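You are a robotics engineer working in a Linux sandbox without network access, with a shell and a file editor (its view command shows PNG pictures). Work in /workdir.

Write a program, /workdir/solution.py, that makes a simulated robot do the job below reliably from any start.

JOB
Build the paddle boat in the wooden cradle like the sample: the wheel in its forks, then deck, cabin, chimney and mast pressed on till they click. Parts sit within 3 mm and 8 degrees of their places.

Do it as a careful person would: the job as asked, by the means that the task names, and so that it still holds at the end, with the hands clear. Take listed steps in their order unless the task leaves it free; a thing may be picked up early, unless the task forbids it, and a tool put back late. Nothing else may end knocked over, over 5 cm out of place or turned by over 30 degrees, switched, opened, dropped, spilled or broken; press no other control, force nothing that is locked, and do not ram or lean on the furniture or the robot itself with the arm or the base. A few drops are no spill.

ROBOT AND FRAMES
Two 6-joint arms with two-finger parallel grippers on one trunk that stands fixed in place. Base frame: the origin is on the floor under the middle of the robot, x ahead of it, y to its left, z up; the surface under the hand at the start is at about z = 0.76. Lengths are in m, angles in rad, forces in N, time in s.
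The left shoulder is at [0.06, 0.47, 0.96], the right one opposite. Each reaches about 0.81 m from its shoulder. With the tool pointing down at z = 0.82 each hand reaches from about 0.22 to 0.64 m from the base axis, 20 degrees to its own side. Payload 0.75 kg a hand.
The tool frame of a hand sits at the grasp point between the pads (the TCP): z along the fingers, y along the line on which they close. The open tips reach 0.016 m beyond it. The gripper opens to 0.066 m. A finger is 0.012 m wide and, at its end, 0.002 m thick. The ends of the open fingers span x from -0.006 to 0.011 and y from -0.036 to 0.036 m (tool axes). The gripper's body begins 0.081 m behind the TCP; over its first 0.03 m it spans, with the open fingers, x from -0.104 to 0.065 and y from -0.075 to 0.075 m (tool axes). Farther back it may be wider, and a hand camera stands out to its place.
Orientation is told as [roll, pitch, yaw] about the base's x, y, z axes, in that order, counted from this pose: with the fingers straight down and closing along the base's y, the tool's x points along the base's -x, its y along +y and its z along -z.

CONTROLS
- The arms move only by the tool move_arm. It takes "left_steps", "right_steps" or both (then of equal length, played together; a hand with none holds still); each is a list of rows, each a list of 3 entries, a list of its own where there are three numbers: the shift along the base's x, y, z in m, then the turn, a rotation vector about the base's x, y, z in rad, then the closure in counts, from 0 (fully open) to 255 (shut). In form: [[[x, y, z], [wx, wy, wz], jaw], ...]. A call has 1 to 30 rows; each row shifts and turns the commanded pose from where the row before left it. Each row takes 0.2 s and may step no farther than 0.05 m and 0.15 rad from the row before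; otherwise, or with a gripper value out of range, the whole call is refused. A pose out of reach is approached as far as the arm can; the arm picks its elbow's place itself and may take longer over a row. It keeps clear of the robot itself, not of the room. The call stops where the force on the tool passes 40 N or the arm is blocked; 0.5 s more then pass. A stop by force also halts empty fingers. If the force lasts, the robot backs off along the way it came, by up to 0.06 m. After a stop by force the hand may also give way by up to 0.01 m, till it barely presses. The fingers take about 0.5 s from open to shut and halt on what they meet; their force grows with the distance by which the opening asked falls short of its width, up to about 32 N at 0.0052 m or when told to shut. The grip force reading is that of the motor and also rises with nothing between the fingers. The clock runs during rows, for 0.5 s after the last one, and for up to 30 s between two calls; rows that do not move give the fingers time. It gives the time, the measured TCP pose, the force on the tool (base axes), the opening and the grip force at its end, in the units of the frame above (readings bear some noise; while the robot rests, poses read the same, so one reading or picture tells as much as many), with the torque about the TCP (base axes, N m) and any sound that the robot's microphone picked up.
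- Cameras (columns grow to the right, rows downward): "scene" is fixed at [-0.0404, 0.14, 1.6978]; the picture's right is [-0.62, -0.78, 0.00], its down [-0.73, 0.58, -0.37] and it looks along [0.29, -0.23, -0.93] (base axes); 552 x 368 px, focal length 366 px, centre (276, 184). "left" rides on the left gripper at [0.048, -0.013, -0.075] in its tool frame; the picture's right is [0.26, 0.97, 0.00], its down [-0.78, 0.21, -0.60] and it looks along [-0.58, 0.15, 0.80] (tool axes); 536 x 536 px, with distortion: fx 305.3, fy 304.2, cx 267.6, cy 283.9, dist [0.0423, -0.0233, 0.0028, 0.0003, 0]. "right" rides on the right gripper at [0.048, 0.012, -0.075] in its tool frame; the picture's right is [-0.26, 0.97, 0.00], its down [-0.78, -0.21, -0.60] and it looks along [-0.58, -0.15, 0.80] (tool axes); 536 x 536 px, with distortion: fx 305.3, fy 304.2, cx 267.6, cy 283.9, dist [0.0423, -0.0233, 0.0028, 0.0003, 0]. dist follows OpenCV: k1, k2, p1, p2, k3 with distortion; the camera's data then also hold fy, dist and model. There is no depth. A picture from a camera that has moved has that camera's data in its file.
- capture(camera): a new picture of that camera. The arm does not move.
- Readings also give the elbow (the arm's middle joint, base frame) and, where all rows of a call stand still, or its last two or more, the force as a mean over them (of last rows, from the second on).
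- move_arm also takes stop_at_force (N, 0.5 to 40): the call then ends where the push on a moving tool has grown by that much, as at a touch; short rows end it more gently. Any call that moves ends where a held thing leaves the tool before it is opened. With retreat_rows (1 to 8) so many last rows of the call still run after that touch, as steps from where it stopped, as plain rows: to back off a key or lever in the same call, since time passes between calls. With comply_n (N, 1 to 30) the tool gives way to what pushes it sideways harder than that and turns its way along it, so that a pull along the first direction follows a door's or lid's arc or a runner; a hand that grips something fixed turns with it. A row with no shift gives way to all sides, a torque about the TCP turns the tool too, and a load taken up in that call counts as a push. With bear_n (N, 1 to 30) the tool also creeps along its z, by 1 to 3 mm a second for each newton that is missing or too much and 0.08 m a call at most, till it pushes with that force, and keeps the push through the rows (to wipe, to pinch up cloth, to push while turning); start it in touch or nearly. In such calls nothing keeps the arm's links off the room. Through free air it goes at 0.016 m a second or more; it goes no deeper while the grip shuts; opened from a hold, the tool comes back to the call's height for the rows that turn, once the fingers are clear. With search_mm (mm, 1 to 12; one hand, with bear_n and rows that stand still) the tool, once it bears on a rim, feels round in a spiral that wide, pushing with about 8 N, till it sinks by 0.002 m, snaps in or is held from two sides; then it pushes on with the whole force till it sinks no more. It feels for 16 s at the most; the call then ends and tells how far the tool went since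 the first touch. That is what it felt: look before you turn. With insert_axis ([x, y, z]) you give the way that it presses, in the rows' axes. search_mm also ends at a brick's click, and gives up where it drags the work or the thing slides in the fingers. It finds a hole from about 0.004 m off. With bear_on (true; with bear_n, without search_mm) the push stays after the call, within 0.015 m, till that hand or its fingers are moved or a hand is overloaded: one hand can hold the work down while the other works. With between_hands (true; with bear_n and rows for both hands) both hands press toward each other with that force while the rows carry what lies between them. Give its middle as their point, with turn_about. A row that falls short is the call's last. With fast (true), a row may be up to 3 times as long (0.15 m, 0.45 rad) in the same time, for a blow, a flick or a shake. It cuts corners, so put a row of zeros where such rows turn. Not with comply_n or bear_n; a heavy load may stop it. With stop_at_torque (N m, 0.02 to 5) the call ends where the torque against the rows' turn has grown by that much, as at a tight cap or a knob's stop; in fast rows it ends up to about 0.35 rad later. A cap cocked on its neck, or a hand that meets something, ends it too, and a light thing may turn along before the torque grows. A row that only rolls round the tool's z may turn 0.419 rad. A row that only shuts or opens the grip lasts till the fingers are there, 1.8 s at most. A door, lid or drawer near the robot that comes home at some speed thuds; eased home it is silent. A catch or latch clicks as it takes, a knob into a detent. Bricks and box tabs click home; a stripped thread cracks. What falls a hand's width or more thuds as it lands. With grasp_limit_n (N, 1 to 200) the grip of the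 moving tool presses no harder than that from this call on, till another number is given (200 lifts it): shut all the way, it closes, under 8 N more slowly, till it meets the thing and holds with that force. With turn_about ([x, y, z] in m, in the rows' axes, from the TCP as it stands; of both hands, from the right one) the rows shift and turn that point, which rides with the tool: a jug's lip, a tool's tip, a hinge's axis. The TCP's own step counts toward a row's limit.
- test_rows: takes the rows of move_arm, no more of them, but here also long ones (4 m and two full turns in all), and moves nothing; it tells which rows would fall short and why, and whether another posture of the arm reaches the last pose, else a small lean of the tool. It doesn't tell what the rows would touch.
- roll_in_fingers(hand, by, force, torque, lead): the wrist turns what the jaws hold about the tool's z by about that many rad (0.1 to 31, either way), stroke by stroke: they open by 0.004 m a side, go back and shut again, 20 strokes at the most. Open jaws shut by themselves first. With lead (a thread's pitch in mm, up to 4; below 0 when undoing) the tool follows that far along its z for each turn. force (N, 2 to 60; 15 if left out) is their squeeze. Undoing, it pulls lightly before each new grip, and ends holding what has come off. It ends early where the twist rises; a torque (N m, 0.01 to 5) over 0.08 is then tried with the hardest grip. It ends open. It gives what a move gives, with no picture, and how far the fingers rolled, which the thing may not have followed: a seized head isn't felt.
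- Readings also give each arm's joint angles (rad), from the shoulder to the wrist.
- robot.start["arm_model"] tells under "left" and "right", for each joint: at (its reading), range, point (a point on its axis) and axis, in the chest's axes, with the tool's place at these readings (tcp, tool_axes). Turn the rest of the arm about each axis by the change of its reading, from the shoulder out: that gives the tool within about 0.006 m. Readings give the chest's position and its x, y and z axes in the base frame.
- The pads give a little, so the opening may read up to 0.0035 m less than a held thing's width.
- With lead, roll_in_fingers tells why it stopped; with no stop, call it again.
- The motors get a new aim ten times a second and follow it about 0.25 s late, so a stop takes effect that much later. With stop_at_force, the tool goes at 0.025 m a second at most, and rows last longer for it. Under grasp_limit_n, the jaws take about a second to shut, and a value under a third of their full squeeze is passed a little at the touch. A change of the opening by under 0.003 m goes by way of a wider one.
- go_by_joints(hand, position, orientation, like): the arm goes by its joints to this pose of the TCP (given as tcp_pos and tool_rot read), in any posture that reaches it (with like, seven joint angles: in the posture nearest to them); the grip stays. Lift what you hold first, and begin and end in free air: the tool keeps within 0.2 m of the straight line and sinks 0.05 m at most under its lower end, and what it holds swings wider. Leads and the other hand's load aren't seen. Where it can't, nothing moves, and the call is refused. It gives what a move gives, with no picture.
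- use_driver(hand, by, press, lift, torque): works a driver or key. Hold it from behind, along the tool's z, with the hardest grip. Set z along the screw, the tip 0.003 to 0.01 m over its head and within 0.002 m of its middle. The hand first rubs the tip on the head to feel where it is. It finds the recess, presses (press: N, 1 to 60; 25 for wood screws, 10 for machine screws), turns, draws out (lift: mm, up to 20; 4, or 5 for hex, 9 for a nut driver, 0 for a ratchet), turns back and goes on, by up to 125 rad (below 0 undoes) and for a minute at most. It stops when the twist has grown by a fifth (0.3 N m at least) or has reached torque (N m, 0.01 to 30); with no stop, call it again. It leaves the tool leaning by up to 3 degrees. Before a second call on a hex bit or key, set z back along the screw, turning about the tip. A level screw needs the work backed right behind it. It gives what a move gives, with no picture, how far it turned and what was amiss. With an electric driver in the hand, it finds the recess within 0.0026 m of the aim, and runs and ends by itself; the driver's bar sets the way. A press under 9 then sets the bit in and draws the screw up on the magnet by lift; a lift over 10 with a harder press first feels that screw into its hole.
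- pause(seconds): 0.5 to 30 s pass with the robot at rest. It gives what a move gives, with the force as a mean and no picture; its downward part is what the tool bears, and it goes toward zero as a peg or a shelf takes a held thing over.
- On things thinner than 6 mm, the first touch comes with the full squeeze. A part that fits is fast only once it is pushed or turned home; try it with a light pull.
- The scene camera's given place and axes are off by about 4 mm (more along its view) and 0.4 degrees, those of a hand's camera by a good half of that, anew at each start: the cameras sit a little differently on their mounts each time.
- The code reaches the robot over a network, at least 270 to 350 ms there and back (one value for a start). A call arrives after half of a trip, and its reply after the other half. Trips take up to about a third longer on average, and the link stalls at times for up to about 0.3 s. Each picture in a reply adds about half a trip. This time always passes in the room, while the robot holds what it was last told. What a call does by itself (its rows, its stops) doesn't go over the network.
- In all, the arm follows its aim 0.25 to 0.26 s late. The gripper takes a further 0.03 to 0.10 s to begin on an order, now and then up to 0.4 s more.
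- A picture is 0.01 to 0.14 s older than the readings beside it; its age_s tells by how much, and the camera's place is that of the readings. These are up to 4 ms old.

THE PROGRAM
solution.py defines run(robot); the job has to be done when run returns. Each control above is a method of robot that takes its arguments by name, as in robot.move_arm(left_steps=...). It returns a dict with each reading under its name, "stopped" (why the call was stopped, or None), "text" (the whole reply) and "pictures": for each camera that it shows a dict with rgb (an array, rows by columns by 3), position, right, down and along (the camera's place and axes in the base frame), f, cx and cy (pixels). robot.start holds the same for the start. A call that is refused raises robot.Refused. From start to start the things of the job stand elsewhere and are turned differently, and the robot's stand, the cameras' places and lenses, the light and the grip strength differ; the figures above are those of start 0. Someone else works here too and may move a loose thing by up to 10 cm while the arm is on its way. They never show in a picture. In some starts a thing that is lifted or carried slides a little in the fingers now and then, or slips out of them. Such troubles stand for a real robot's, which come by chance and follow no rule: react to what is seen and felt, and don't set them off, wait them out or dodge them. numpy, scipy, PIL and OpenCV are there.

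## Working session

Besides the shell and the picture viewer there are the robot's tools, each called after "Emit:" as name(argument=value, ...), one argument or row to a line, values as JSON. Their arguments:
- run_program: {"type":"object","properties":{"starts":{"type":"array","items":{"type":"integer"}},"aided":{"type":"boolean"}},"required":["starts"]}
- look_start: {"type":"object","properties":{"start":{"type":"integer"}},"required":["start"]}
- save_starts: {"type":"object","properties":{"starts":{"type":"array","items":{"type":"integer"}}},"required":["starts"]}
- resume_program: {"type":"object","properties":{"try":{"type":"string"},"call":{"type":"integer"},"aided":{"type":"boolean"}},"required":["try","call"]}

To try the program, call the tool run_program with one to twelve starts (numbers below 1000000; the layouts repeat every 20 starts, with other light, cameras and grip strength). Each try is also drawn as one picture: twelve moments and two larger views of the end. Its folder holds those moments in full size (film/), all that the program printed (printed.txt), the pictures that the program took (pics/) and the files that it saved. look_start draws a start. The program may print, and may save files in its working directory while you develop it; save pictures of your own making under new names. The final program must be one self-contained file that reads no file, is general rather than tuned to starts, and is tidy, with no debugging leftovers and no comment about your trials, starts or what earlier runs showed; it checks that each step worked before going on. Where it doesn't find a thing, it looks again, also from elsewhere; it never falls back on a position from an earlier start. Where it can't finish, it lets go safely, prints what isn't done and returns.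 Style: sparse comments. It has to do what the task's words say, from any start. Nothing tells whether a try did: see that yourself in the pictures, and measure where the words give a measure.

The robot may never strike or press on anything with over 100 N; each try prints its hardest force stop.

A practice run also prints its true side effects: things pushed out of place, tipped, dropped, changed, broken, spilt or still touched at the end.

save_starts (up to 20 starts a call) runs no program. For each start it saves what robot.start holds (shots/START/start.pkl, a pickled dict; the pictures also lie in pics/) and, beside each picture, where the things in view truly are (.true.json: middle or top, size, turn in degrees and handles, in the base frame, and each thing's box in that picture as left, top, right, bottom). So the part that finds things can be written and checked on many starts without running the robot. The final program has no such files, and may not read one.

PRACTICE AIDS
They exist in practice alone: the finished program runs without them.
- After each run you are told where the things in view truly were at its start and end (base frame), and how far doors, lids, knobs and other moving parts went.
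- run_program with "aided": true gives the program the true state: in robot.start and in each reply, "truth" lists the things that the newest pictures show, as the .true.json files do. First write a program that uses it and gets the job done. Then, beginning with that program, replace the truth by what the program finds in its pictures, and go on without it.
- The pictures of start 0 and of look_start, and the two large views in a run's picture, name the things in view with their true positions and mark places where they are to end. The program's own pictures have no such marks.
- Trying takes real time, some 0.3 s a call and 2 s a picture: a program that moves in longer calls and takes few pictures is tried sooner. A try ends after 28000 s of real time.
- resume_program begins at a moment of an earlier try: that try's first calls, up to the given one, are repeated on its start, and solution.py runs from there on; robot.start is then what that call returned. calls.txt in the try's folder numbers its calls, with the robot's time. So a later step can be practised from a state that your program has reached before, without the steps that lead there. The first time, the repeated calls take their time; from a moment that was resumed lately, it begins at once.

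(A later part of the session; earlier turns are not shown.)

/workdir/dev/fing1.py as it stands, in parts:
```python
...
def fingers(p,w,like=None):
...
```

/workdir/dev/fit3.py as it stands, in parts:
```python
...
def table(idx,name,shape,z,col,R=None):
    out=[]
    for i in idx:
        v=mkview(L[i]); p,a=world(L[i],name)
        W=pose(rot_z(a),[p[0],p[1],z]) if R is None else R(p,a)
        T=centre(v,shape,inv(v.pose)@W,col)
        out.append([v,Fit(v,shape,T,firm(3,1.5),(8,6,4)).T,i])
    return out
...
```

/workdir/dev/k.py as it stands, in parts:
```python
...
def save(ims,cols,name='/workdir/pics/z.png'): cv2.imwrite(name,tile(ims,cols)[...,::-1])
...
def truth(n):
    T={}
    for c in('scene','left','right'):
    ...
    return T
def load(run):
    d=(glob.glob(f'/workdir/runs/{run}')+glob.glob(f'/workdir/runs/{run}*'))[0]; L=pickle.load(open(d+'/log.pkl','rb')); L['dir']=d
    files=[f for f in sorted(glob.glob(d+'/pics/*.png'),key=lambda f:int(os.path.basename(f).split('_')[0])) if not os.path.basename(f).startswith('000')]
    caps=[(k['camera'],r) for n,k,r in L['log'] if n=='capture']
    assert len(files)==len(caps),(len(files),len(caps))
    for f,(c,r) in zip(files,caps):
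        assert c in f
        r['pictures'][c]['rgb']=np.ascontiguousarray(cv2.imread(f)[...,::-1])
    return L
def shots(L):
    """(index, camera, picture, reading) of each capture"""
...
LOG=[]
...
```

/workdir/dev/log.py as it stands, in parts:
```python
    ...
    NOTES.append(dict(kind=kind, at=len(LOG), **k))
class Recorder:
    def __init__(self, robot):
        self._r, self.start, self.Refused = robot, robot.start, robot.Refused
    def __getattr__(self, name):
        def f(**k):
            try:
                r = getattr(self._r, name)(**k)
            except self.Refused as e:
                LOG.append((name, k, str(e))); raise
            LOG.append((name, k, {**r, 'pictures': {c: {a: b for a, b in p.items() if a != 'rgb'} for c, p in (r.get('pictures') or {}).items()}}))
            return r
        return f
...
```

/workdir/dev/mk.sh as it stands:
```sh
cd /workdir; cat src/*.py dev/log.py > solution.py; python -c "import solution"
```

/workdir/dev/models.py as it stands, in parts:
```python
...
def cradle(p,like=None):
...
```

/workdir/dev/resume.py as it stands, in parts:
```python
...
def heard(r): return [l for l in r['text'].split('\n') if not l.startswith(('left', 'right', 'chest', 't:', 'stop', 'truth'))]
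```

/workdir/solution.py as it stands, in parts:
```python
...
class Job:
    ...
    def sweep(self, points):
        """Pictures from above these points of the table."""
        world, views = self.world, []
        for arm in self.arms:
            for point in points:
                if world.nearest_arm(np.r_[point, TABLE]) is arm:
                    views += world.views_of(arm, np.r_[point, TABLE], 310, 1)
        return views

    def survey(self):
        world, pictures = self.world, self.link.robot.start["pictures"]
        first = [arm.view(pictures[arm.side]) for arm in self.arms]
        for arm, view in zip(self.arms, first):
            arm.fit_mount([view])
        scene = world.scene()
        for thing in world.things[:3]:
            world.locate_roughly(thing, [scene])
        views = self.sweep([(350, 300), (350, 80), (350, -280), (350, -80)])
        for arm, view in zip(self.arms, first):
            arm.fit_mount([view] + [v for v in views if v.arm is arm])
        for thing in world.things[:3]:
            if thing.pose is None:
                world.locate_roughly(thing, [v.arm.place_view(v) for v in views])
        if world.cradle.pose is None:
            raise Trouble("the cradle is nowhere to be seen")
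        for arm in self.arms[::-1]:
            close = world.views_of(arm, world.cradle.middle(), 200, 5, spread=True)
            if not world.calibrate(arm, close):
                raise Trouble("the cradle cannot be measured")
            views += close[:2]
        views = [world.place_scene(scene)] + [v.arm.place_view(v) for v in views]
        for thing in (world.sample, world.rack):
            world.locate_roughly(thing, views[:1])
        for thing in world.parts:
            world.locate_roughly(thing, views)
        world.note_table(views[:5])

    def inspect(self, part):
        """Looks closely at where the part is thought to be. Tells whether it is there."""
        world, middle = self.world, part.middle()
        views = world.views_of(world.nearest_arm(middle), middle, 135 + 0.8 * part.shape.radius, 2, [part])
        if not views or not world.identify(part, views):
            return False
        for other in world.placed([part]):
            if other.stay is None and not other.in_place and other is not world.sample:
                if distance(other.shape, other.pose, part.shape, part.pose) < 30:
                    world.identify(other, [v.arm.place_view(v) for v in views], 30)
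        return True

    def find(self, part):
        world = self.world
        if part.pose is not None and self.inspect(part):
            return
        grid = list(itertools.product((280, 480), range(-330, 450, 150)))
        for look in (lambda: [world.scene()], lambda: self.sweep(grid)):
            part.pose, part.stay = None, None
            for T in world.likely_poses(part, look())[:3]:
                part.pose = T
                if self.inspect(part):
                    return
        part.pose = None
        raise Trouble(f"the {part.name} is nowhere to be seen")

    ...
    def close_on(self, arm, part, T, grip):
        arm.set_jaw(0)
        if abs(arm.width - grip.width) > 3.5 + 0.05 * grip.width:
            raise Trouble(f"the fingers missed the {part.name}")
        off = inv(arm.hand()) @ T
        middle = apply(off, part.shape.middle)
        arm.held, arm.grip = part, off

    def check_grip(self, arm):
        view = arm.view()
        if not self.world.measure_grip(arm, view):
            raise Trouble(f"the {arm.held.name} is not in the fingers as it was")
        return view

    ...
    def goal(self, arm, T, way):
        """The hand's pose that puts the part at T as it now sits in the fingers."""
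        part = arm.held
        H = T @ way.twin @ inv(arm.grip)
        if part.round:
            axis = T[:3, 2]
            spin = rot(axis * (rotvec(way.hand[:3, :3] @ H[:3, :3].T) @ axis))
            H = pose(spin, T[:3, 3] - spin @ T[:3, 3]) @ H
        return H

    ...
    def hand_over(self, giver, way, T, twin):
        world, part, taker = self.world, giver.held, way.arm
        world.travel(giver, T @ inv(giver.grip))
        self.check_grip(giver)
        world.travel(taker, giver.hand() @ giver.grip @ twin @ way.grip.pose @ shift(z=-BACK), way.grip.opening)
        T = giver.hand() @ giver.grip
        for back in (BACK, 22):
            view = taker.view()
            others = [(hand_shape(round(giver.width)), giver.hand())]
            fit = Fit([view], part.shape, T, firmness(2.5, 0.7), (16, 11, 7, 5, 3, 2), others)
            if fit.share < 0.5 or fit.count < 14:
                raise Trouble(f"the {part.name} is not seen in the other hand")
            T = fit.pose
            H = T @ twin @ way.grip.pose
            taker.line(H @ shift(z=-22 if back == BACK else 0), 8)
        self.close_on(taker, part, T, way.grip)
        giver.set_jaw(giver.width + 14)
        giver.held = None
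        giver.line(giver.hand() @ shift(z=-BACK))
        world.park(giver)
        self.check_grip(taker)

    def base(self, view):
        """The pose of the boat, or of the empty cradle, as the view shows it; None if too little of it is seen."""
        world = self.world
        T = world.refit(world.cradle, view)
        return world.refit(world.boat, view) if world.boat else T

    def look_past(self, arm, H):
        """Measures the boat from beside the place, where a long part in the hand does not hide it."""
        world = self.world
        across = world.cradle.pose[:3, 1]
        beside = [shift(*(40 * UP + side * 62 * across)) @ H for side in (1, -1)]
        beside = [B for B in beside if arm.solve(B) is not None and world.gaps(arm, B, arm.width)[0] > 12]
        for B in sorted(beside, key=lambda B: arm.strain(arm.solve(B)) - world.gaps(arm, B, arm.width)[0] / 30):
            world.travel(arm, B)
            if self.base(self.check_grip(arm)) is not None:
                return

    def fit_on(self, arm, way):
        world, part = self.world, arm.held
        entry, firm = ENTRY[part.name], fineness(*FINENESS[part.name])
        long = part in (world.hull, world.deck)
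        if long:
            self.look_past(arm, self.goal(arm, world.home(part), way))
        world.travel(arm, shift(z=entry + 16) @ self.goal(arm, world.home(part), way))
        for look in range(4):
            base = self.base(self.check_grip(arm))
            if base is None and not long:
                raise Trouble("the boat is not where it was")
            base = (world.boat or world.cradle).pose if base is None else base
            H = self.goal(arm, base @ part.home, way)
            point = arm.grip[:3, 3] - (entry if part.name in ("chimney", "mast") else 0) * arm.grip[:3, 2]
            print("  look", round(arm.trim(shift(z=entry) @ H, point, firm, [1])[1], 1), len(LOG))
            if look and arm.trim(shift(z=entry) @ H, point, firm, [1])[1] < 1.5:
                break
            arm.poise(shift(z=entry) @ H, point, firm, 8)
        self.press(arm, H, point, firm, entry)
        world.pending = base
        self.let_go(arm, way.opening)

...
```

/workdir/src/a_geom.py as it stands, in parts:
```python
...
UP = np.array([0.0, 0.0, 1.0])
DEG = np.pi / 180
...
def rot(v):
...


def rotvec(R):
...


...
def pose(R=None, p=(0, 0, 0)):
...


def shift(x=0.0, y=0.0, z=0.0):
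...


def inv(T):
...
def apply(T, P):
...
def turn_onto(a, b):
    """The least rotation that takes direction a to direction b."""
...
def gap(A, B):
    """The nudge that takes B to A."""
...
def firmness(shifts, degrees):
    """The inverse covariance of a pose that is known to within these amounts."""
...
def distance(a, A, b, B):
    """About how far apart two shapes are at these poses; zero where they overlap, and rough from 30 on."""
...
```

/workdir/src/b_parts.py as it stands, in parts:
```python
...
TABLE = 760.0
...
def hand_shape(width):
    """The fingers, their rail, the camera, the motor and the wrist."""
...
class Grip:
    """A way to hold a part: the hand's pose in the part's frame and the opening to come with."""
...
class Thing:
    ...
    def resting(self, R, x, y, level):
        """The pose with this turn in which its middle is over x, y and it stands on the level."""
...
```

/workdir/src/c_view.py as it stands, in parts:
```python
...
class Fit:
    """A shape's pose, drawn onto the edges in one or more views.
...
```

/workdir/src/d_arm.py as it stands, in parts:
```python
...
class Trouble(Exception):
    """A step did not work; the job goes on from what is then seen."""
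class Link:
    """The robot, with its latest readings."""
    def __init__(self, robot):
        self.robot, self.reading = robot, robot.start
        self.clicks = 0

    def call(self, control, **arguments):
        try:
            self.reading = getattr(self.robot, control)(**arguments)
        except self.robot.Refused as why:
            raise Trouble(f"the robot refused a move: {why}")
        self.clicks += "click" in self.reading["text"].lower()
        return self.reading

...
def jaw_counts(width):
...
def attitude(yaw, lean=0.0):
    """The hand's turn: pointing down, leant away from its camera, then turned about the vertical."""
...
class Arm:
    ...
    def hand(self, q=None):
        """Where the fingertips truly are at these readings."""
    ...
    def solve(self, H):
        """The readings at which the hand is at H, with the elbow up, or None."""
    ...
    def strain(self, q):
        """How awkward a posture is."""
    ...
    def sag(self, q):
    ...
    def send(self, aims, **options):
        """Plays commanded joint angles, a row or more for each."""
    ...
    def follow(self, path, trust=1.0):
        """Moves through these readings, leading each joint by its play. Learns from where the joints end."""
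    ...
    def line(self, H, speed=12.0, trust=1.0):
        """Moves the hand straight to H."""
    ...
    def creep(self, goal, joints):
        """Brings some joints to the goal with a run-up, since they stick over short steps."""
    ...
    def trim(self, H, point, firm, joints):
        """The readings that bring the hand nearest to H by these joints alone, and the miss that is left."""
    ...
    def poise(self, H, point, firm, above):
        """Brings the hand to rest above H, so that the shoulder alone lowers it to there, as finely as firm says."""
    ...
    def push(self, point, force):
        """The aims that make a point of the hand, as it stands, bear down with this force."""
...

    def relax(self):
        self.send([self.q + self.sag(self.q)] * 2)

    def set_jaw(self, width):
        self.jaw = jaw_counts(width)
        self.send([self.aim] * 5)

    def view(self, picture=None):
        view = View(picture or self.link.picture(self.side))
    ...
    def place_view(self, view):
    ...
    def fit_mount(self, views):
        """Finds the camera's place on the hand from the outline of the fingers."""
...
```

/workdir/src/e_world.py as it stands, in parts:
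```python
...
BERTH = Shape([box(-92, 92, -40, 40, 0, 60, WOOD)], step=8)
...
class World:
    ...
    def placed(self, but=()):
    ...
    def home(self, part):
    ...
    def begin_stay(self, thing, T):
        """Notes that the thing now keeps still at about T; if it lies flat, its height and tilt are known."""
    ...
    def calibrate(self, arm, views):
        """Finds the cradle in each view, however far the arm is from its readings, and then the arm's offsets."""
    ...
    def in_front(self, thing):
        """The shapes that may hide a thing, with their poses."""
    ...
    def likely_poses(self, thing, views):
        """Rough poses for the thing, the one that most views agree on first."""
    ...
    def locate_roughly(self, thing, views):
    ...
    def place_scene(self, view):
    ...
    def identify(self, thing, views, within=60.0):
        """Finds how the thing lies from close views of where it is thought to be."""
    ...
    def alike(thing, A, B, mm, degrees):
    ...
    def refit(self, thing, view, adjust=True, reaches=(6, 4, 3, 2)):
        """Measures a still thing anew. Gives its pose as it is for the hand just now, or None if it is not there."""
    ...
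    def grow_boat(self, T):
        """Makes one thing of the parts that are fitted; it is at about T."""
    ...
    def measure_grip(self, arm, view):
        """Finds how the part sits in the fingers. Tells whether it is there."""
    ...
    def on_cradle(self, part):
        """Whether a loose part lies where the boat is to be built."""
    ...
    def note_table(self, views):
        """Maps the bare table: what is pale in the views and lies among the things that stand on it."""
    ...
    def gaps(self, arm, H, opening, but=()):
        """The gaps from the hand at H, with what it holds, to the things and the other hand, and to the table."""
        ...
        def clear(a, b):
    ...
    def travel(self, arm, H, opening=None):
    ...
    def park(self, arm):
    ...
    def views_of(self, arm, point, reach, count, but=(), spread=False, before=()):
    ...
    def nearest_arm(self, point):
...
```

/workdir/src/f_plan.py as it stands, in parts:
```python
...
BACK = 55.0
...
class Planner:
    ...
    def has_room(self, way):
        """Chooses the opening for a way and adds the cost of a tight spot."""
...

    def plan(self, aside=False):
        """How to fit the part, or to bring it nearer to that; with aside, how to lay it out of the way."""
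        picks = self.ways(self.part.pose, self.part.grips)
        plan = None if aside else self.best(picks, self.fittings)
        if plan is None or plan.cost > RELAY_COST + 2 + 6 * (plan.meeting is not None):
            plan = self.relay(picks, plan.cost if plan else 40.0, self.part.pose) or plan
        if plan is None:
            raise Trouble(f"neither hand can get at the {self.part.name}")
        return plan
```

```bash
cd /workdir; python - <<'E'
import re
s=open('src/d_arm.py').read()
s=s.replace('''        self.clicks = 0
''','''        self.latched = 0
''')
s=s.replace('''        self.clicks += "click" in self.reading["text"].lower()
''','''        heard = str(self.reading.get("heard"))
        self.latched += heard.count("snap") + heard.count("click") - heard.count("pop")
        dbg(self.reading.get("heard") and "  heard " + heard, self.reading["stopped"])
''')
s=s.replace('''    def relax(self):
        self.send([self.q + self.sag(self.q)] * 2)

    def set_jaw(self, width):
        self.jaw = jaw_counts(width)
        self.send([self.aim] * 5)
''','''    def set_jaw(self, width):
        """Moves the fingers, and takes any push off the hand."""
        self.jaw, q = jaw_counts(width), self.q
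        self.send([q + self.sag(q)] * 5)
''')
open('src/d_arm.py','w').write(s)
s=open('dev/log.py').read()
s=s.replace('''class Recorder:''','''def dbg(*a):
    a = [x for x in a if x is not None]
    if a: print(f'[{len(LOG)}/{sum(l[0] == "capture" for l in LOG)}]', *[round(float(x), 2) if isinstance(x, (float, np.floating)) else x for x in a])
def mmdeg(g): return np.round(g / [1, 1, 1, DEG, DEG, DEG], 1)
class Recorder:''')
open('dev/log.py','w').write(s)
s=open('dev/k.py').read()
s=s.replace("LOG=[]","LOG=[]\ndef dbg(*a):\n    a=[x for x in a if x is not None]\n    if a and os.environ.get('DBG'): print(*[round(float(x),2) if isinstance(x,(float,np.floating)) else x for x in a])\ndef mmdeg(g): return np.round(g/[1,1,1,DEG,DEG,DEG],1)")
open('dev/k.py','w').write(s)
E
cat > src/g_job.py <<'E'


# ---------------------------------------------------------------- the job

# How far above its place a part begins to go in, and how finely it is aimed (mm, tilt and turn in degrees).
ENTRY = {"hull": 8.0, "wheel": 10.0, "deck": 6.0, "cabin": 4.6, "chimney": 5.5, "mast": 5.5}
FINENESS = {"hull": (1.0, 1.5, 0.8), "wheel": (0.6, 2.0, 1.5), "deck": (0.6, 1.2, 0.6), "cabin": (0.5, 1.8, 1.5),
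            "chimney": (0.4, 2.0, 6.0), "mast": (0.35, 1.8, 2.5)}
# Where shut fingertips press a part home, in its own frame.
TOPS = {"deck": (-8, 0, 0), "cabin": (0, 0, 29.5), "chimney": (0, 0, 38.3), "mast": (0, 0, 60.4)}
FORCES = (4, 8, 12, 17, 23, 30)
ORIGIN = np.zeros(3)
MOST_TROUBLES = 25


def fineness(mm, tilt, turn):
    return firmness((mm, mm, 0.1), (tilt, tilt, turn))


class Job:
    def __init__(self, robot):
        self.link = Link(robot)
        self.arms = [Arm(self.link, side) for side in ("left", "right")]
        self.world = World(self.link, self.arms)
        self.surveyed = False

    # -------- finding things

    def sweep(self, points):
        """Pictures from above these points of the table."""
        world, views = self.world, []
        for arm in self.arms:
            for point in points:
                if world.nearest_arm(np.r_[point, TABLE]) is arm:
                    views += world.views_of(arm, np.r_[point, TABLE], 310, 1)
        return views

    def survey(self):
        world, pictures = self.world, self.link.robot.start["pictures"]
        first = [arm.view(pictures[arm.side]) for arm in self.arms]
        for arm, view in zip(self.arms, first):
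            arm.fit_mount([view])
        scene = world.scene()
        for thing in world.things[:3]:
            world.locate_roughly(thing, [scene])
        views = self.sweep([(350, 300), (350, 80), (350, -280), (350, -80)])
        for arm, view in zip(self.arms, first):
            arm.fit_mount([view] + [v for v in views if v.arm is arm])
        for thing in world.things[:3]:
            if thing.pose is None:
                world.locate_roughly(thing, [v.arm.place_view(v) for v in views])
        if world.cradle.pose is None:
            raise Trouble("the cradle is nowhere to be seen")
        for arm in self.arms[::-1]:
            close = world.views_of(arm, world.cradle.middle(), 200, 5, spread=True)
            if not world.calibrate(arm, close):
                raise Trouble("the cradle cannot be measured")
            views += close[:2]
        views = [world.place_scene(scene)] + [v.arm.place_view(v) for v in views]
        for thing in (world.sample, world.rack):
            world.locate_roughly(thing, views[:1])
        for thing in world.parts:
            world.locate_roughly(thing, views)
        world.note_table(views[:5])
        self.surveyed = True

    def inspect(self, part):
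        """Looks closely at where the part is thought to be. Tells whether it is there."""
        world, middle = self.world, part.middle()
        views = world.views_of(world.nearest_arm(middle), middle, 135 + 0.8 * part.shape.radius, 2, [part])
        if not views or not world.identify(part, views):
            return False
        for other in world.placed([part]):
            if other.stay is None and not other.in_place and other is not world.sample:
                if distance(other.shape, other.pose, part.shape, part.pose) < 30:
                    world.identify(other, [v.arm.place_view(v) for v in views], 30)
        return True

    def find(self, part):
        world = self.world
        if part.pose is not None and self.inspect(part):
            return
        grid = list(itertools.product((280, 480), range(-330, 450, 150)))
        for look in (lambda: [world.scene()], lambda: self.sweep(grid)):
            dbg("  seeking", part.name)
            part.pose, part.stay = None, None
            for T in world.likely_poses(part, look())[:3]:
                part.pose = T
                if self.inspect(part):
                    return
        part.pose = None
        raise Trouble(f"the {part.name} is nowhere to be seen")

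    def confirm(self, arm, part):
        """The pose of a part that the hand is coming to."""
        before = part.pose
        T = self.world.refit(part, arm.view())
        if T is None or not self.world.alike(part, T, before, 5, 10):
            part.stay = None
            raise Trouble(f"the {part.name} is not where it was")
        return T

    def check_grip(self, arm):
        view, before = arm.view(), arm.grip
        if not self.world.measure_grip(arm, view):
            raise Trouble(f"the {arm.held.name} is not in the fingers as it was")
        dbg(*(("  grip changed", mmdeg(gap(arm.grip, before))) if not self.world.alike(arm.held, arm.grip, before, 1, 2) else ()))
        return view

    def base(self, view):
        """The pose of the boat, or of the empty cradle, as the view shows it; None if too little of it is seen."""
        world = self.world
        T = world.refit(world.cradle, view)
        return world.refit(world.boat, view) if world.boat else T

    # -------- taking and leaving

    def close_on(self, arm, part, T, grip):
        arm.set_jaw(0)
        if abs(arm.width - grip.width) > 3.5 + 0.05 * grip.width:
            raise Trouble(f"the fingers missed the {part.name}")
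        arm.held, arm.grip = part, inv(arm.hand()) @ T

    def pick(self, part, way):
        world, arm, firm = self.world, way.arm, fineness(0.9, 2.0, 2.0)
        world.park(world.other(arm))
        world.travel(arm, way.hand @ shift(z=-BACK), way.opening)
        held = inv(part.pose) @ way.hand
        H = self.confirm(arm, part) @ held
        arm.line(H @ shift(z=-28))
        T = self.confirm(arm, part)
        H = T @ held
        arm.line(shift(z=9) @ H)
        arm.poise(H, ORIGIN, firm, 9)
        for attempt in range(4):
            arm.creep(arm.trim(H, ORIGIN, firm, [1])[0], [1])
            if abs(gap(arm.hand(), H)[2]) < 0.9 + 0.2 * attempt:
                break
        dbg("  at grip", attempt, mmdeg(gap(arm.hand(), H)))
        self.close_on(arm, part, T, way.grip)
        part.pose, part.stay = None, None
        arm.line(shift(z=35) @ arm.hand())
        self.check_grip(arm)

    def let_go(self, arm, opening):
        part, T = arm.held, arm.hand() @ arm.grip
        part.pose, arm.held = T, None
        arm.set_jaw(opening)
        arm.line(arm.hand() @ shift(z=-BACK), 10)

    def goal(self, arm, T, way):
        """The hand's pose that puts the part at T as it now sits in the fingers."""
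        H = T @ way.twin @ inv(arm.grip)
        if arm.held.round:
            axis = T[:3, 2]
            spin = rot(axis * (rotvec(way.hand[:3, :3] @ H[:3, :3].T) @ axis))
            H = pose(spin, T[:3, 3] - spin @ T[:3, 3]) @ H
        return H

    def lay_down(self, arm, way, measure=True):
        firm = fineness(3, 1.0, 4)
        self.world.travel(arm, shift(z=25) @ self.goal(arm, way.pose, way))
        if measure:
            self.check_grip(arm)
        H = self.goal(arm, way.pose, way)
        arm.line(shift(z=9) @ H)
        arm.poise(H, ORIGIN, firm, 9)
        arm.follow([arm.trim(shift(z=z) @ H, ORIGIN, firm, [1])[0] for z in (5, 2, 0, -1.5)], 0)
        self.let_go(arm, way.opening)

    def hand_over(self, giver, way, T, twin):
        world, part, taker = self.world, giver.held, way.arm
        held = twin @ way.grip.pose
        world.travel(giver, T @ inv(giver.grip))
        self.check_grip(giver)
        T = giver.hand() @ giver.grip
        world.travel(taker, T @ held @ shift(z=-BACK), way.grip.opening)
        for back in (24, 0):
            others = [(hand_shape(round(giver.width)), giver.hand())]
            fit = Fit([taker.view()], part.shape, T, firmness(2.5, 0.7), (16, 11, 7, 5, 3, 2), others)
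            dbg("  other hand sees", mmdeg(gap(fit.pose, T)), fit.share, fit.count)
            if fit.share < 0.5 or fit.count < 14:
                raise Trouble(f"the {part.name} is not seen in the other hand")
            T = fit.pose
            taker.line(T @ held @ shift(z=-back), 8)
        dbg("  taker at", mmdeg(gap(taker.hand(), T @ held)))
        self.close_on(taker, part, T, way.grip)
        giver.held = None
        giver.set_jaw(giver.width + 14)
        giver.line(giver.hand() @ shift(z=-BACK))
        world.park(giver)
        self.check_grip(taker)

    # -------- fitting

    def look_past(self, arm, H):
        """Measures the boat from beside the place, where a long part in the hand does not hide it."""
        world = self.world
        across = world.cradle.pose[:3, 1]
        beside = [shift(*(40 * UP + side * 62 * across)) @ H for side in (1, -1)]
        beside = [B for B in beside if arm.solve(B) is not None and world.gaps(arm, B, arm.width)[0] > 12]
        for B in sorted(beside, key=lambda B: arm.strain(arm.solve(B)) - world.gaps(arm, B, arm.width)[0] / 30):
            world.travel(arm, B)
            if self.base(self.check_grip(arm)) is not None:
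                return
        raise Trouble("the place for the part is not as it was")

    def line_up(self, arm, way):
        """Brings the held part to rest over its place. Gives the hand's pose at home and the point that goes in."""
        world, part = self.world, arm.held
        entry, firm = ENTRY[part.name], fineness(*FINENESS[part.name])
        long = part in (world.hull, world.deck)
        if long:
            self.look_past(arm, self.goal(arm, world.home(part), way))
        world.travel(arm, shift(z=entry + 16) @ self.goal(arm, world.home(part), way))
        for look in range(5):
            base = self.base(self.check_grip(arm))
            if base is None and not long:
                raise Trouble("the boat is not where it was")
            H = self.goal(arm, world.home(part) if base is None else base @ part.home, way)
            point = apply(arm.grip, (0, 0, -entry * (part in (world.chimney, world.mast))))
            miss = arm.trim(shift(z=entry) @ H, point, firm, [1])[1]
            dbg("  look", miss)
            if look and miss < 1.3 + 0.1 * look:
                break
            arm.poise(shift(z=entry) @ H, point, firm, 8)
        return H, point

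    def insert(self, arm, H, point):
        """Lowers the held part into its place and presses it till it clicks. Tells whether it went in."""
        world, part, latched = self.world, arm.held, self.link.latched
        entry, firm = ENTRY[part.name], fineness(*FINENESS[part.name])
        path = [arm.trim(shift(z=entry + z) @ H, point, firm, [1])[0] for z in (4, 1, -1.5)]
        path += [arm.trim(shift(z=z) @ H, point, firm, [1, 3, 4, 5])[0] for z in np.linspace(entry - 3, -1, 3)]
        arm.follow(path, 0)
        for force in FORCES:
            high = (apply(arm.hand(), point) - apply(H, point))[2]
            dbg("  down", np.round(apply(arm.hand(), point) - apply(H, point), 1), self.link.reading[arm.side + "_force"], force)
            if self.link.latched > latched or (part.name not in TOPS and high < 2):
                return True
            if force > 8 and (high > entry - 1.5 or part in (world.hull, world.wheel, world.deck)):
                break
            arm.send([arm.push(point, force)] * 3)
        if self.link.latched > latched:
            return True
        self.check_grip(arm)
        dbg("  seen", mmdeg(gap(arm.hand() @ arm.grip, world.home(part))))
        return (part.middle(arm.hand() @ arm.grip) - part.middle(world.home(part)))[2] < entry - 1.7

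    def fit_on(self, arm, way):
        world, part = self.world, arm.held
        for _ in range(5):
            if self.insert(arm, *self.line_up(arm, way)):
                self.let_go(arm, way.opening)
                return self.check_fit(arm, part)
            arm.line(shift(z=20) @ arm.hand(), 6)
            if world.boat:
                world.grow_boat(world.boat.pose)
        raise Trouble(f"the {part.name} does not go in")

    def check_fit(self, arm, part):
        """Looks whether the part that was just let go sits in its place."""
        world, start = self.world, part.pose
        if world.boat:
            world.grow_boat(world.boat.pose)
        views = [arm.view()] + world.views_of(arm, part.middle(), 150 + part.shape.radius / 2, 1, world.parts,
                                              before=[arm.hand()])
        fit = Fit(views, part.shape, start, firmness(2, 3), (8, 5, 3, 2), world.in_front(part))
        part.pose = fit.pose
        world.begin_stay(part, fit.pose) if fit.share > 0.55 else None
        for view in views:
            self.base(arm.place_view(view))
        fit = Fit([arm.place_view(v) for v in views], part.shape, fit.pose, firmness(2, 3), (4, 3, 2), world.in_front(part))
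        dbg(" ", part.name, "sits", mmdeg(gap(inv(world.home(part)) @ fit.pose, np.eye(4))), fit.share, "latched", self.link.latched)
        lowered = shift(z=-np.clip((fit.pose - world.home(part))[2, 3], 0, 2.5 * (part.name in TOPS))) @ fit.pose
        if fit.share < 0.55 or not world.alike(part, lowered, world.home(part), 2.8, 7):
            part.stay = None
            raise Trouble(f"the {part.name} does not sit in its place")
        part.in_place = True
        world.grow_boat(fit.pose if part is world.hull else world.boat.pose)

    def thumb(self, part):
        """Presses on a part that is in its place with shut fingertips, till it clicks."""
        world, firm = self.world, fineness(0.6 if part is world.mast else 1.2, 2.5, 5)
        top, ways = shift(*TOPS[part.name]), []
        for arm, turn, lean in itertools.product(self.arms, range(0, 360, 15), (0, 10, -10, 20, -20)):
            S = top @ pose(attitude(turn * DEG, lean * DEG))
            effort = Planner.effort(arm, part.pose @ S)
            if effort is not None:
                room = min(world.room(hand_shape(0), shift(z=z) @ part.pose @ S, [part]) for z in (0, 20))
                ways.append((effort + (lean / 15) ** 2 + 9 * max(0, 1 - room / 6), arm, S))
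        if not ways:
            raise Trouble(f"neither hand can press on the {part.name}")
        _, arm, S = min(ways, key=lambda way: way[0])
        world.park(world.other(arm))
        world.travel(arm, shift(z=30) @ part.pose @ S, 0)
        self.base(arm.view())
        H, latched = part.pose @ S, self.link.latched
        arm.poise(H, ORIGIN, firm, 10)
        arm.follow([arm.trim(shift(z=z) @ H, ORIGIN, firm, [1])[0] for z in (6, 3, 1, -1)], 0)
        for force in FORCES:
            dbg("  thumb", part.name, np.round(gap(arm.hand(), H)[:3], 1), self.link.reading[arm.side + "_force"], force)
            if self.link.latched == latched:
                arm.send([arm.push(ORIGIN, force)] * 3)
        arm.line(shift(z=35) @ arm.hand(), 8)
        world.grow_boat(world.boat.pose)

    def latch(self):
        """Presses the fitted parts, the latest first, till as many clicks hold as there are parts that click."""
        parts = [p for p in self.world.parts[::-1] if p.in_place and p.name in TOPS]
        for part in parts[:1] + parts:
            if self.link.latched < len(parts):
                self.thumb(part)
        self.link.latched = len(parts)

    # -------- the whole

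    def carry_out(self, part, plan):
        dbg(part.name, plan.pick.arm.side, plan.end.arm.side, plan.end.final, round(plan.cost, 1))
        self.pick(part, plan.pick)
        if plan.meeting:
            self.hand_over(plan.pick.arm, plan.end, *plan.meeting)
        if plan.end.final:
            self.fit_on(plan.end.arm, plan.end)
        else:
            self.lay_down(plan.end.arm, plan.end)

    def step(self):
        """Does the next thing that is to be done. Tells whether there was one."""
        world = self.world
        if not self.surveyed:
            self.survey()
        self.latch()
        loose = [part for part in world.parts if not part.in_place]
        for part in loose[1:]:
            if part.pose is not None and distance(part.shape, part.pose, BERTH, world.cradle.pose) < 15:
                if part.stay is None:
                    self.find(part)
                if world.on_cradle(part):
                    self.carry_out(part, Planner(world, part).plan(aside=True))
                    return True
        for part in loose[:1]:
            self.find(part)
            self.carry_out(part, Planner(world, part).plan())
        return bool(loose)

    def free_hands(self):
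        """After a trouble: puts down what is still held, and lifts the hands clear."""
        world = self.world
        for arm in self.arms:
            part = arm.held
            if part and arm.width < 2:
                part.pose, arm.held = shift(z=TABLE + 15 - part.middle(arm.hand() @ arm.grip)[2]) @ arm.hand() @ arm.grip, None
            if not arm.held and arm.jaw == 255:
                arm.set_jaw(arm.width + 14)
            if min(world.gaps(arm, arm.hand(), arm.width)) < 25:
                arm.line(shift(z=40) @ arm.hand() if arm.held else arm.hand() @ shift(z=-40), 8)
        for arm in self.arms:
            if arm.held:
                world.park(world.other(arm))
                self.lay_down(arm, Planner(world, arm.held).way_down(arm), measure=False)

    def build(self):
        troubles, tidy = 0, True
        for _ in range(80):
            try:
                if not tidy:
                    self.free_hands()
                tidy = True
                if troubles > MOST_TROUBLES or not self.step():
                    for arm in self.arms:
                        self.world.park(arm)
                    break
            except Trouble as why:
                dbg("TROUBLE")
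                print(why)
                troubles, tidy = troubles + 1, False
        missing = [part.name for part in self.world.parts if not part.in_place]
        print("Not fitted: " + ", ".join(missing) if missing else "The boat is built.")


def run(robot):
    Job(robot).build()
E
python - <<'E'
s=open('/workdir/src/f_plan.py').read()
s=s.replace('''    def plan(self, aside=False):''','''    def way_down(self, arm):
        """How to leave the held part on the table as it sits in the fingers, lying if it can."""
        part, S = self.part, inv(arm.grip)
        grip = Grip(S[:3, 3], S[:3, 1], S[:3, 2], arm.width, min(arm.width + 14, 66), False)
        as_held = [(arm.hand() @ arm.grip)[:3, :3], turn_onto(arm.hand()[:3, 2], -UP) @ (arm.hand() @ arm.grip)[:3, :3]]
        spots = self.spots(None)
        for poses in (spots, [part.resting(R, *part.middle(T)[:2], TABLE) for T in spots for R in as_held]):
            ways = [way for T in poses for way in self.ways(T, [grip], arms=[arm])]
            for way in sorted(ways, key=lambda way: way.cost):
                if self.has_room(way):
                    return way
        raise Trouble(f"there is no room to put the {part.name} down")

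    def plan(self, aside=False):''')
open('/workdir/src/f_plan.py','w').write(s)
E
sed -i 's/^MOST_TROUBLES = 25/MOST_TROUBLES = 4/' src/g_job.py; sh dev/mk.sh
```

```text
(no output)
```

```bash
cd /workdir; python - <<'E'
s=open('src/d_arm.py').read()
s=s.replace('''    def set_jaw(self, width):
        """Moves the fingers, and takes any push off the hand."""
        self.jaw, q = jaw_counts(width), self.q
        self.send([q + self.sag(q)] * 5)
''','''    def set_jaw(self, width, relax=False):
        self.jaw, q = jaw_counts(width), self.q
        self.send([q + self.sag(q) if relax else self.aim] * 5)
''')
open('src/d_arm.py','w').write(s)
s=open('src/g_job.py').read()
s=s.replace("        arm.set_jaw(opening)\n","        arm.set_jaw(opening, relax=True)\n")
open('src/g_job.py','w').write(s)
E
sh dev/mk.sh
```

```text
(no output)
```

Emit:
run_program(
  starts=[8,2],
)

```text
start 8: the program ran to its end; ended at 600 s after 299 calls; force stops 0; side effects: none; picture: runs/015_start8/film.png
truly, at the start (base frame, m): red hull middle [0.462, 0.225, 0.774], turned -179.0 degrees; green paddle wheel middle [0.377, 0.148, 0.779], turned -85.0 degrees; yellow deck middle [0.259, -0.205, 0.766], turned -93.0 degrees; blue cabin middle [0.403, -0.074, 0.778], turned 151.0 degrees; orange chimney middle [0.46, -0.062, 0.782], turned 66.0 degrees; purple mast middle [0.36, -0.127, 0.764], turned 119.0 degrees; glued sample boat middle [0.452, 0.076, 0.817], turned -90.0 degrees; marker pen middle [0.505, 0.1, 0.769], turned -78.0 degrees; kitchen scale tare button middle [0.469, -0.255, 0.779], slid to -0.0 (shut 0.0, open 0.002); olive towel middle [0.645, 0.199, 0.781]; kitchen scale middle [0.555, -0.2, 0.769], turned -90.0 degrees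; power bank middle [0.734, 0.229, 0.768], turned -90.0 degrees; sealer timer middle [0.677, -0.117, 0.79], turned to -51.4 degrees (shut -120.0, open 120.0)
truly, at the end (base frame, m): red hull middle [0.325, 0.013, 0.784], turned -90.0 degrees; green paddle wheel middle [0.323, 0.076, 0.791], turned -90.0 degrees; yellow deck middle [0.325, 0.013, 0.798], turned -89.0 degrees; blue cabin middle [0.324, 0.001, 0.82], turned -89.0 degrees; orange chimney middle [0.46, -0.062, 0.782], turned 66.0 degrees; purple mast middle [0.36, -0.127, 0.764], turned 119.0 degrees; kitchen scale tare button middle [0.469, -0.255, 0.779], slid to -0.0 (shut 0.0, open 0.002); kitchen scale middle [0.555, -0.2, 0.769], turned -90.0 degrees; glued sample boat middle [0.452, 0.076, 0.817], turned -90.0 degrees; marker pen middle [0.505, 0.1, 0.769], turned -78.0 degrees
truly, parts that move: kitchen scale tare button slides from 0 (shut) to 2 (open) mm: -0 at the start, -0 to -0 on the way, -0 at the end; sealer timer turns from -120 (shut) to 120 (open) degrees: -51.4 at the start, -51.4 to -51.4 on the way, -51.4 at the end; sealer arm turns from -20 (shut) to 0 (open) degrees: -20 at the start, -20 to -20 on the way, -20 at the end
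[46/19] hull left left True 0.7
[55/21]   at grip 0 [ 1.1 -0.6  0.9  0.  -0.2  0.1]
[58/22]   grip changed [-1.3  0.9  0.8 -0.  -0.3  0.1]
[62/24]   look 6.72
[65/25]   look 0.74
[66/25]   down [ 1.6 -1.4  2.6] [-3.2, 4.6, 8.0] 4
[67/25]   down [ 1.6 -1.4  2.6] [1.3, -3.5, 3.7] 8
[68/25]   down [ 0.8 -0.1 -0. ] [-6.8, 11.2, 2.0] 12
[73/27]   hull sits [-0.4  0.4 -0.8 -0.2 -0.3 -0.8] 0.74 latched 0
[77/29] wheel left left True 0.0
[86/31]   at grip 2 [ 1.  -1.7  0.1 -0.4 -0.1 -0.8]
[89/32]   grip changed [-0.6  1.9 -0.9 -0.9  0.2  0.5]
[91/33]   grip changed [ 0.1 -0.1  2.   0.1 -0.7  0.3]
[91/33]   look 10.19
[97/34]   look 1.01
[98/34]   down [ 0.1  0.3 -0.9] [-3.5, 6.3, 3.0] 4
[103/36]   wheel sits [  -0.    -1.    -0.2 -118.5  135.4    0.8] 0.6 latched 0
[108/38] deck right right True 0.1
[116/40]   at grip 1 [-0.2 -0.1 -0.2 -0.   0.1 -0.1]
[121/42]   grip changed [ 0.2  0.1  1.2  1.1 -2.   0.2]
[123/43]   look 8.08
[129/44]   look 0.92
[130/44]   down [0.7 0.7 1.9] [-5.4, -6.5, 4.3] 4
[131/44]   heard snap
[131/44]   down [-0.1  1.7  1.9] [-2.0, -3.4, 0.9] 8
[136/46]   deck sits [-0.8  0.1  0.8  0.1 -0.5  0. ] 0.93 latched 1
[140/48] cabin right right True 0.0
[152/50]   at grip 3 [ 1.2 -0.7 -0.1 -0.3  0.2  0.2]
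[157/52]   grip changed [ -8.1   0.5   0.5  -0.6 -12.3   0.3]
[157/52]   look 9.76
[163/53]   look 0.97
[164/53]   down [0.1 0.1 1. ] [-2.3, -5.1, 3.1] 4
[165/53]   down [-0.1 -0.4  0.5] [0.6, 2.5, 1.0] 8
[166/53]   down [-1.1 -1.2 -2. ] [1.3, 1.3, 1.8] 12
[167/53]   down [-1.2 -1.6 -3. ] [5.6, 9.7, 10.0] 17
[168/53]   down [-1.6 -1.4 -3.4] [0.5, 0.1, 13.1] 23
[169/53]   down [-1.9 -0.9 -3.5] [4.3, 12.5, 18.2] 30
[171/54]   grip changed [-4.2  0.6  2.  -0.3 -4.2 -0.1]
[171/54]   seen [-3.7  4.2 -7.1  5.5 -0.2  0.5]
[172/54] TROUBLE
the place is out of reach
[178/56]   seeking cabin
[180/57]   seeking cabin
[208/70] TROUBLE
the cabin is nowhere to be seen
[208/70]   seeking cabin
[210/71]   seeking cabin
[238/84] TROUBLE
the cabin is nowhere to be seen
[238/84]   seeking cabin
[240/85]   seeking cabin
[268/98] TROUBLE
the cabin is nowhere to be seen
[268/98]   seeking cabin
[270/99]   seeking cabin
[298/112] TROUBLE
the cabin is nowhere to be seen
Not fitted: cabin, chimney, mast
calls 299 pictures 112 real 374 cpu 57

start 2: the program ran to its end; ended at 686 s after 321 calls; force stops 0; side effects: none; picture: runs/015_start2/film.png
truly, at the start (base frame, m): red hull middle [0.36, 0.297, 0.774], turned -84.0 degrees; green paddle wheel middle [0.457, 0.207, 0.779], turned -70.0 degrees; yellow deck middle [0.34, -0.164, 0.766], turned -93.0 degrees; blue cabin middle [0.435, -0.24, 0.778], turned 68.0 degrees; orange chimney middle [0.424, -0.074, 0.782], turned -146.0 degrees; purple mast middle [0.436, -0.153, 0.764], turned -70.0 degrees; kitchen scale tare button middle [0.569, -0.205, 0.779], slid to -0.0 (shut 0.0, open 0.002); kitchen scale middle [0.655, -0.15, 0.769], turned -90.0 degrees; glued sample boat middle [0.552, 0.126, 0.817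], turned -90.0 degrees; marker pen middle [0.605, 0.15, 0.769], turned -78.0 degrees; sealer timer middle [0.777, -0.067, 0.79], turned to -51.4 degrees (shut -120.0, open 120.0)
truly, at the end (base frame, m): red hull middle [0.425, 0.065, 0.784], turned -90.0 degrees; green paddle wheel middle [0.424, 0.127, 0.791], turned -90.0 degrees; yellow deck middle [0.425, 0.065, 0.798], turned -89.0 degrees; blue cabin middle [0.426, 0.054, 0.816], turned 90.0 degrees; orange chimney middle [0.424, -0.074, 0.782], turned -146.0 degrees; purple mast middle [0.436, -0.153, 0.764], turned -70.0 degrees; kitchen scale tare button middle [0.569, -0.205, 0.779], slid to -0.0 (shut 0.0, open 0.002); glued sample boat middle [0.552, 0.126, 0.817], turned -90.0 degrees
truly, parts that move: kitchen scale tare button slides from 0 (shut) to 2 (open) mm: -0 at the start, -0 to -0 on the way, -0 at the end; sealer timer turns from -120 (shut) to 120 (open) degrees: -51.4 at the start, -51.4 to -51.4 on the way, -51.4 at the end; top stock drawer slides from 0 (shut) to 475 (open) mm: 0 at the start, 0 to 0 on the way, 0 at the end; tool cupboard door turns from 0 (shut) to 108 (open) degrees: 0 at the start, 0 to 0 on the way, 0 at the end
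[38/17] hull left left True 0.0
[49/19]   at grip 2 [-2.2  0.5 -0.8  0.2  1.  -0.4]
[52/20]   grip changed [ 0.1 -1.7  0.6 -0.1 -0.2 -0.1]
[56/22]   look 2.41
[60/23]   look 0.98
[61/23]   down [-0.5 -0.4 -0.7] [-3.1, 2.3, 7.6] 4
[66/25]   hull sits [ 0.3 -0.1  0.1 -0.4  0.2  0.2] 0.8 latched 0
[70/27] wheel left left True 0.0
[79/29]   at grip 1 [ 1.1 -3.4  0.5 -0.3 -0.1 -0.1]
[84/31]   look 4.57
[94/32]   look 3.56
[100/33]   look 2.87
[102/34]   look 0.55
[103/34]   down [-1.5  0.  -0.9] [0.6, 0.1, 4.6] 4
[108/36]   wheel sits [   0.5    0.1    0.9  117.4 -135.6    0.3] 0.73 latched 0
[113/38] deck right right True 2.6
[115/39] TROUBLE
the deck is not where it was
[119/41] deck right right True 2.6
[128/43]   at grip 0 [ 0.8 -0.9  0.1 -0.7  0.2 -0.1]
[135/46]   look 9.93
[137/47]   look 1.16
[138/47]   down [1.4 1.3 1.7] [-18.4, -22.6, 6.8] 4
[139/47]   down [1.2 1.1 1.5] [-8.1, -9.6, 4.5] 8
[140/47]   heard snap
[140/47]   down [1.5 0.8 1.2] [-7.2, -7.4, 7.2] 12
[145/49]   deck sits [-0.  -0.5  0.4  0.2  0.3  0.3] 0.91 latched 1
[149/51] cabin right right True 1.9
[159/53]   at grip 3 [ 0.3  1.7  0.7  0.8 -0.1 -0.1]
[162/54]   grip changed [ 0.6  1.5 -0.4 -2.1  0.6 -0.9]
[162/54] TROUBLE
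there is no free way for the hand
[173/56] cabin left left True 0.4
[189/58]   at grip 3 [-0.2  1.1 -0.6 -0.5 -0.2  0.3]
[192/59]   grip changed [-2.   0.2 -0.7  0.2 -0.7 -0.4]
[194/60]   look 13.06
[197/61]   grip changed [-0.5 -0.1  0.4  0.2 -2.5  0.2]
[197/61]   look 2.04
[201/62]   look 1.1
[202/62]   heard snap
[202/62]   down [ 0.6 -1.4  1.1] [-12.2, 11.6, 2.5] 4
[207/64]   cabin sits [  0.4   0.1   0.1  -2.5   0.8 179. ] 0.68 latched 2
[212/66]   seeking chimney
[219/69]   seeking chimney
[249/83] TROUBLE
the chimney is nowhere to be seen
[249/83]   seeking chimney
[255/86]   seeking chimney
[285/100] TROUBLE
the chimney is nowhere to be seen
[285/100]   seeking chimney
[291/103]   seeking chimney
[321/117] TROUBLE
the chimney is nowhere to be seen
Not fitted: chimney, mast
calls 321 pictures 117 real 423 cpu 73
```

```bash
cd /workdir/dev; DBG= python rp.py 015_start8 "range(47,57)" 300 5 | tail -3; cp ../pics/z.png ../pics/a.png; python rp.py 015_start2 "range(62,72)" 300 5 | tail -3; cp ../pics/z.png ../pics/b.png
```

```text
the cabin is nowhere to be seen
the cabin is nowhere to be seen
Not fitted: cabin, chimney, mast
the chimney is nowhere to be seen
the chimney is nowhere to be seen
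Not fitted: chimney, mast
```

View /workdir/pics/a.png

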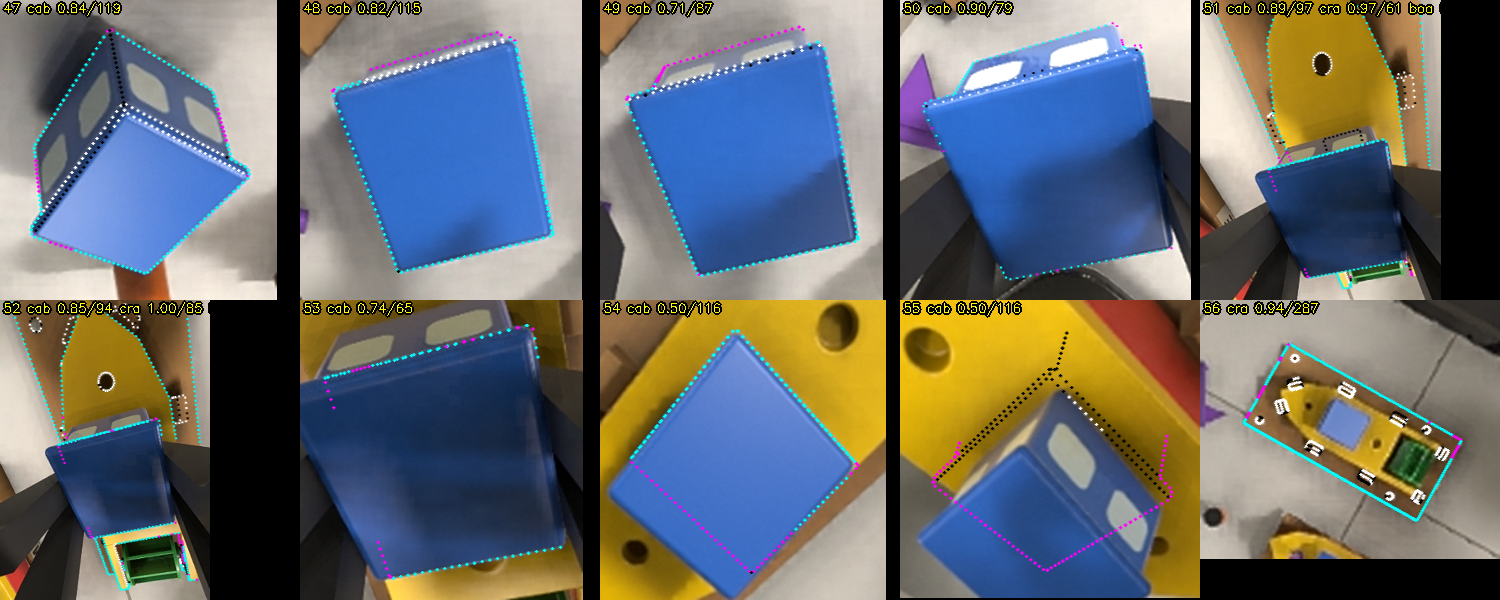

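View /workdir/pics/b.png

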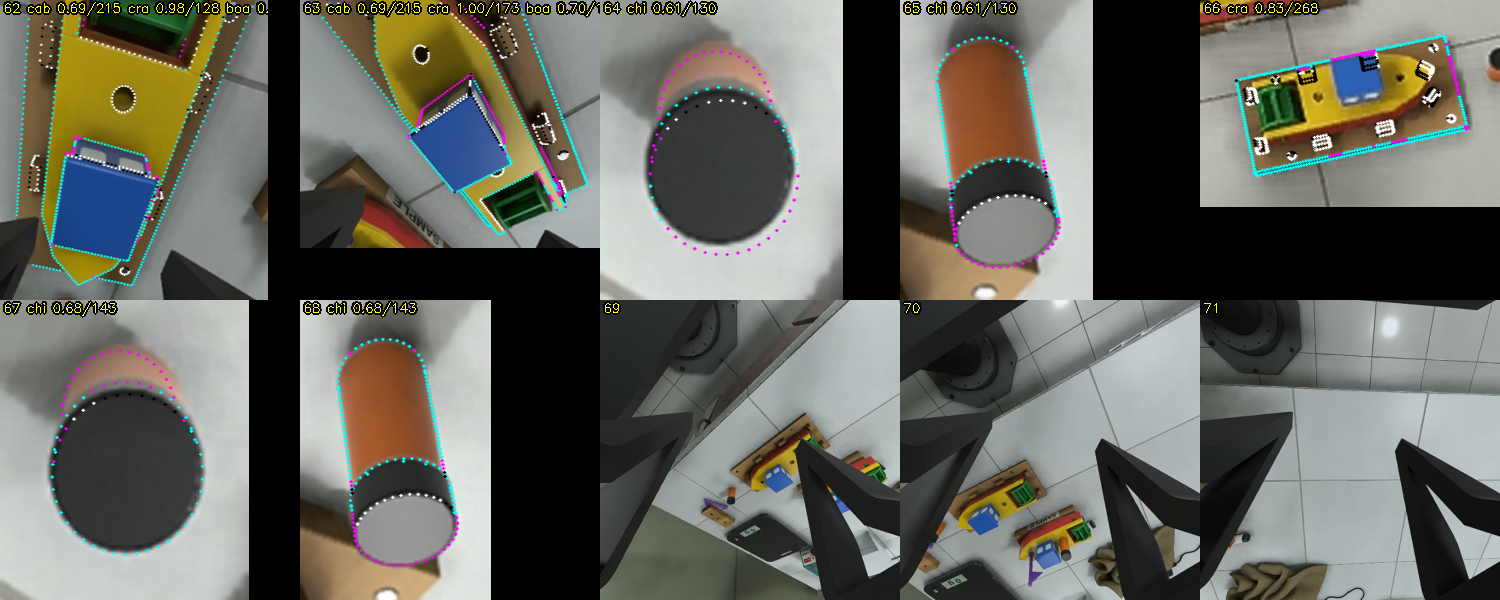

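```bash
cd /workdir/dev; cat > a_.py <<'E'
from k import *
L=load('015_start8'); S=shots(L)
for j in range(49,55): print(j,S[j][0],S[j][3]['right_gripper_width'],S[j][3]['right_gripper_force'])
for i in range(150,173):
    n,k,r=L['log'][i]
    if n=='move_arm': print(i,r['right_gripper_width'],end='; ')
ims=[cv2.resize(np.ascontiguousarray(S[j][2]['rgb'][180:536,130:490]),None,fx=1,fy=1) for j in (50,51,52,53)]
save(ims,4)
for t in truth(8).values(): print(t['name'],t.get('size'))
E
python a_.py
```

```text
49 143 0.0538 0.0
50 154 0.0314 25.6
51 156 0.0311 25.1
52 162 0.0311 25.1
53 170 0.0311 24.7
54 175 0.066 0.1
150 0.0538; 151 0.0538; 152 0.0314; 153 0.0314; 155 0.0311; 157 0.0311; 158 0.0311; 159 0.0311; 160 0.0311; 161 0.0311; 163 0.0311; 164 0.0311; 165 0.0311; 166 0.0311; 167 0.0311; 168 0.0311; 169 0.0311; 171 0.0433; 172 0.0429; red hull [0.159, 0.054, 0.028]
green paddle wheel [0.038, 0.037, 0.056]
yellow deck [0.159, 0.054, 0.013]
blue cabin [0.04, 0.036, 0.036]
orange chimney [0.019, 0.019, 0.044]
purple mast [0.032, 0.011, 0.066]
glued sample boat [0.162, 0.056, 0.114]
marker pen [0.135, 0.02, 0.018]
kitchen scale tare button None
olive towel None
kitchen scale [0.17, 0.22, 0.018]
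power bank [0.156, 0.066, 0.016]
sealer timer None
```

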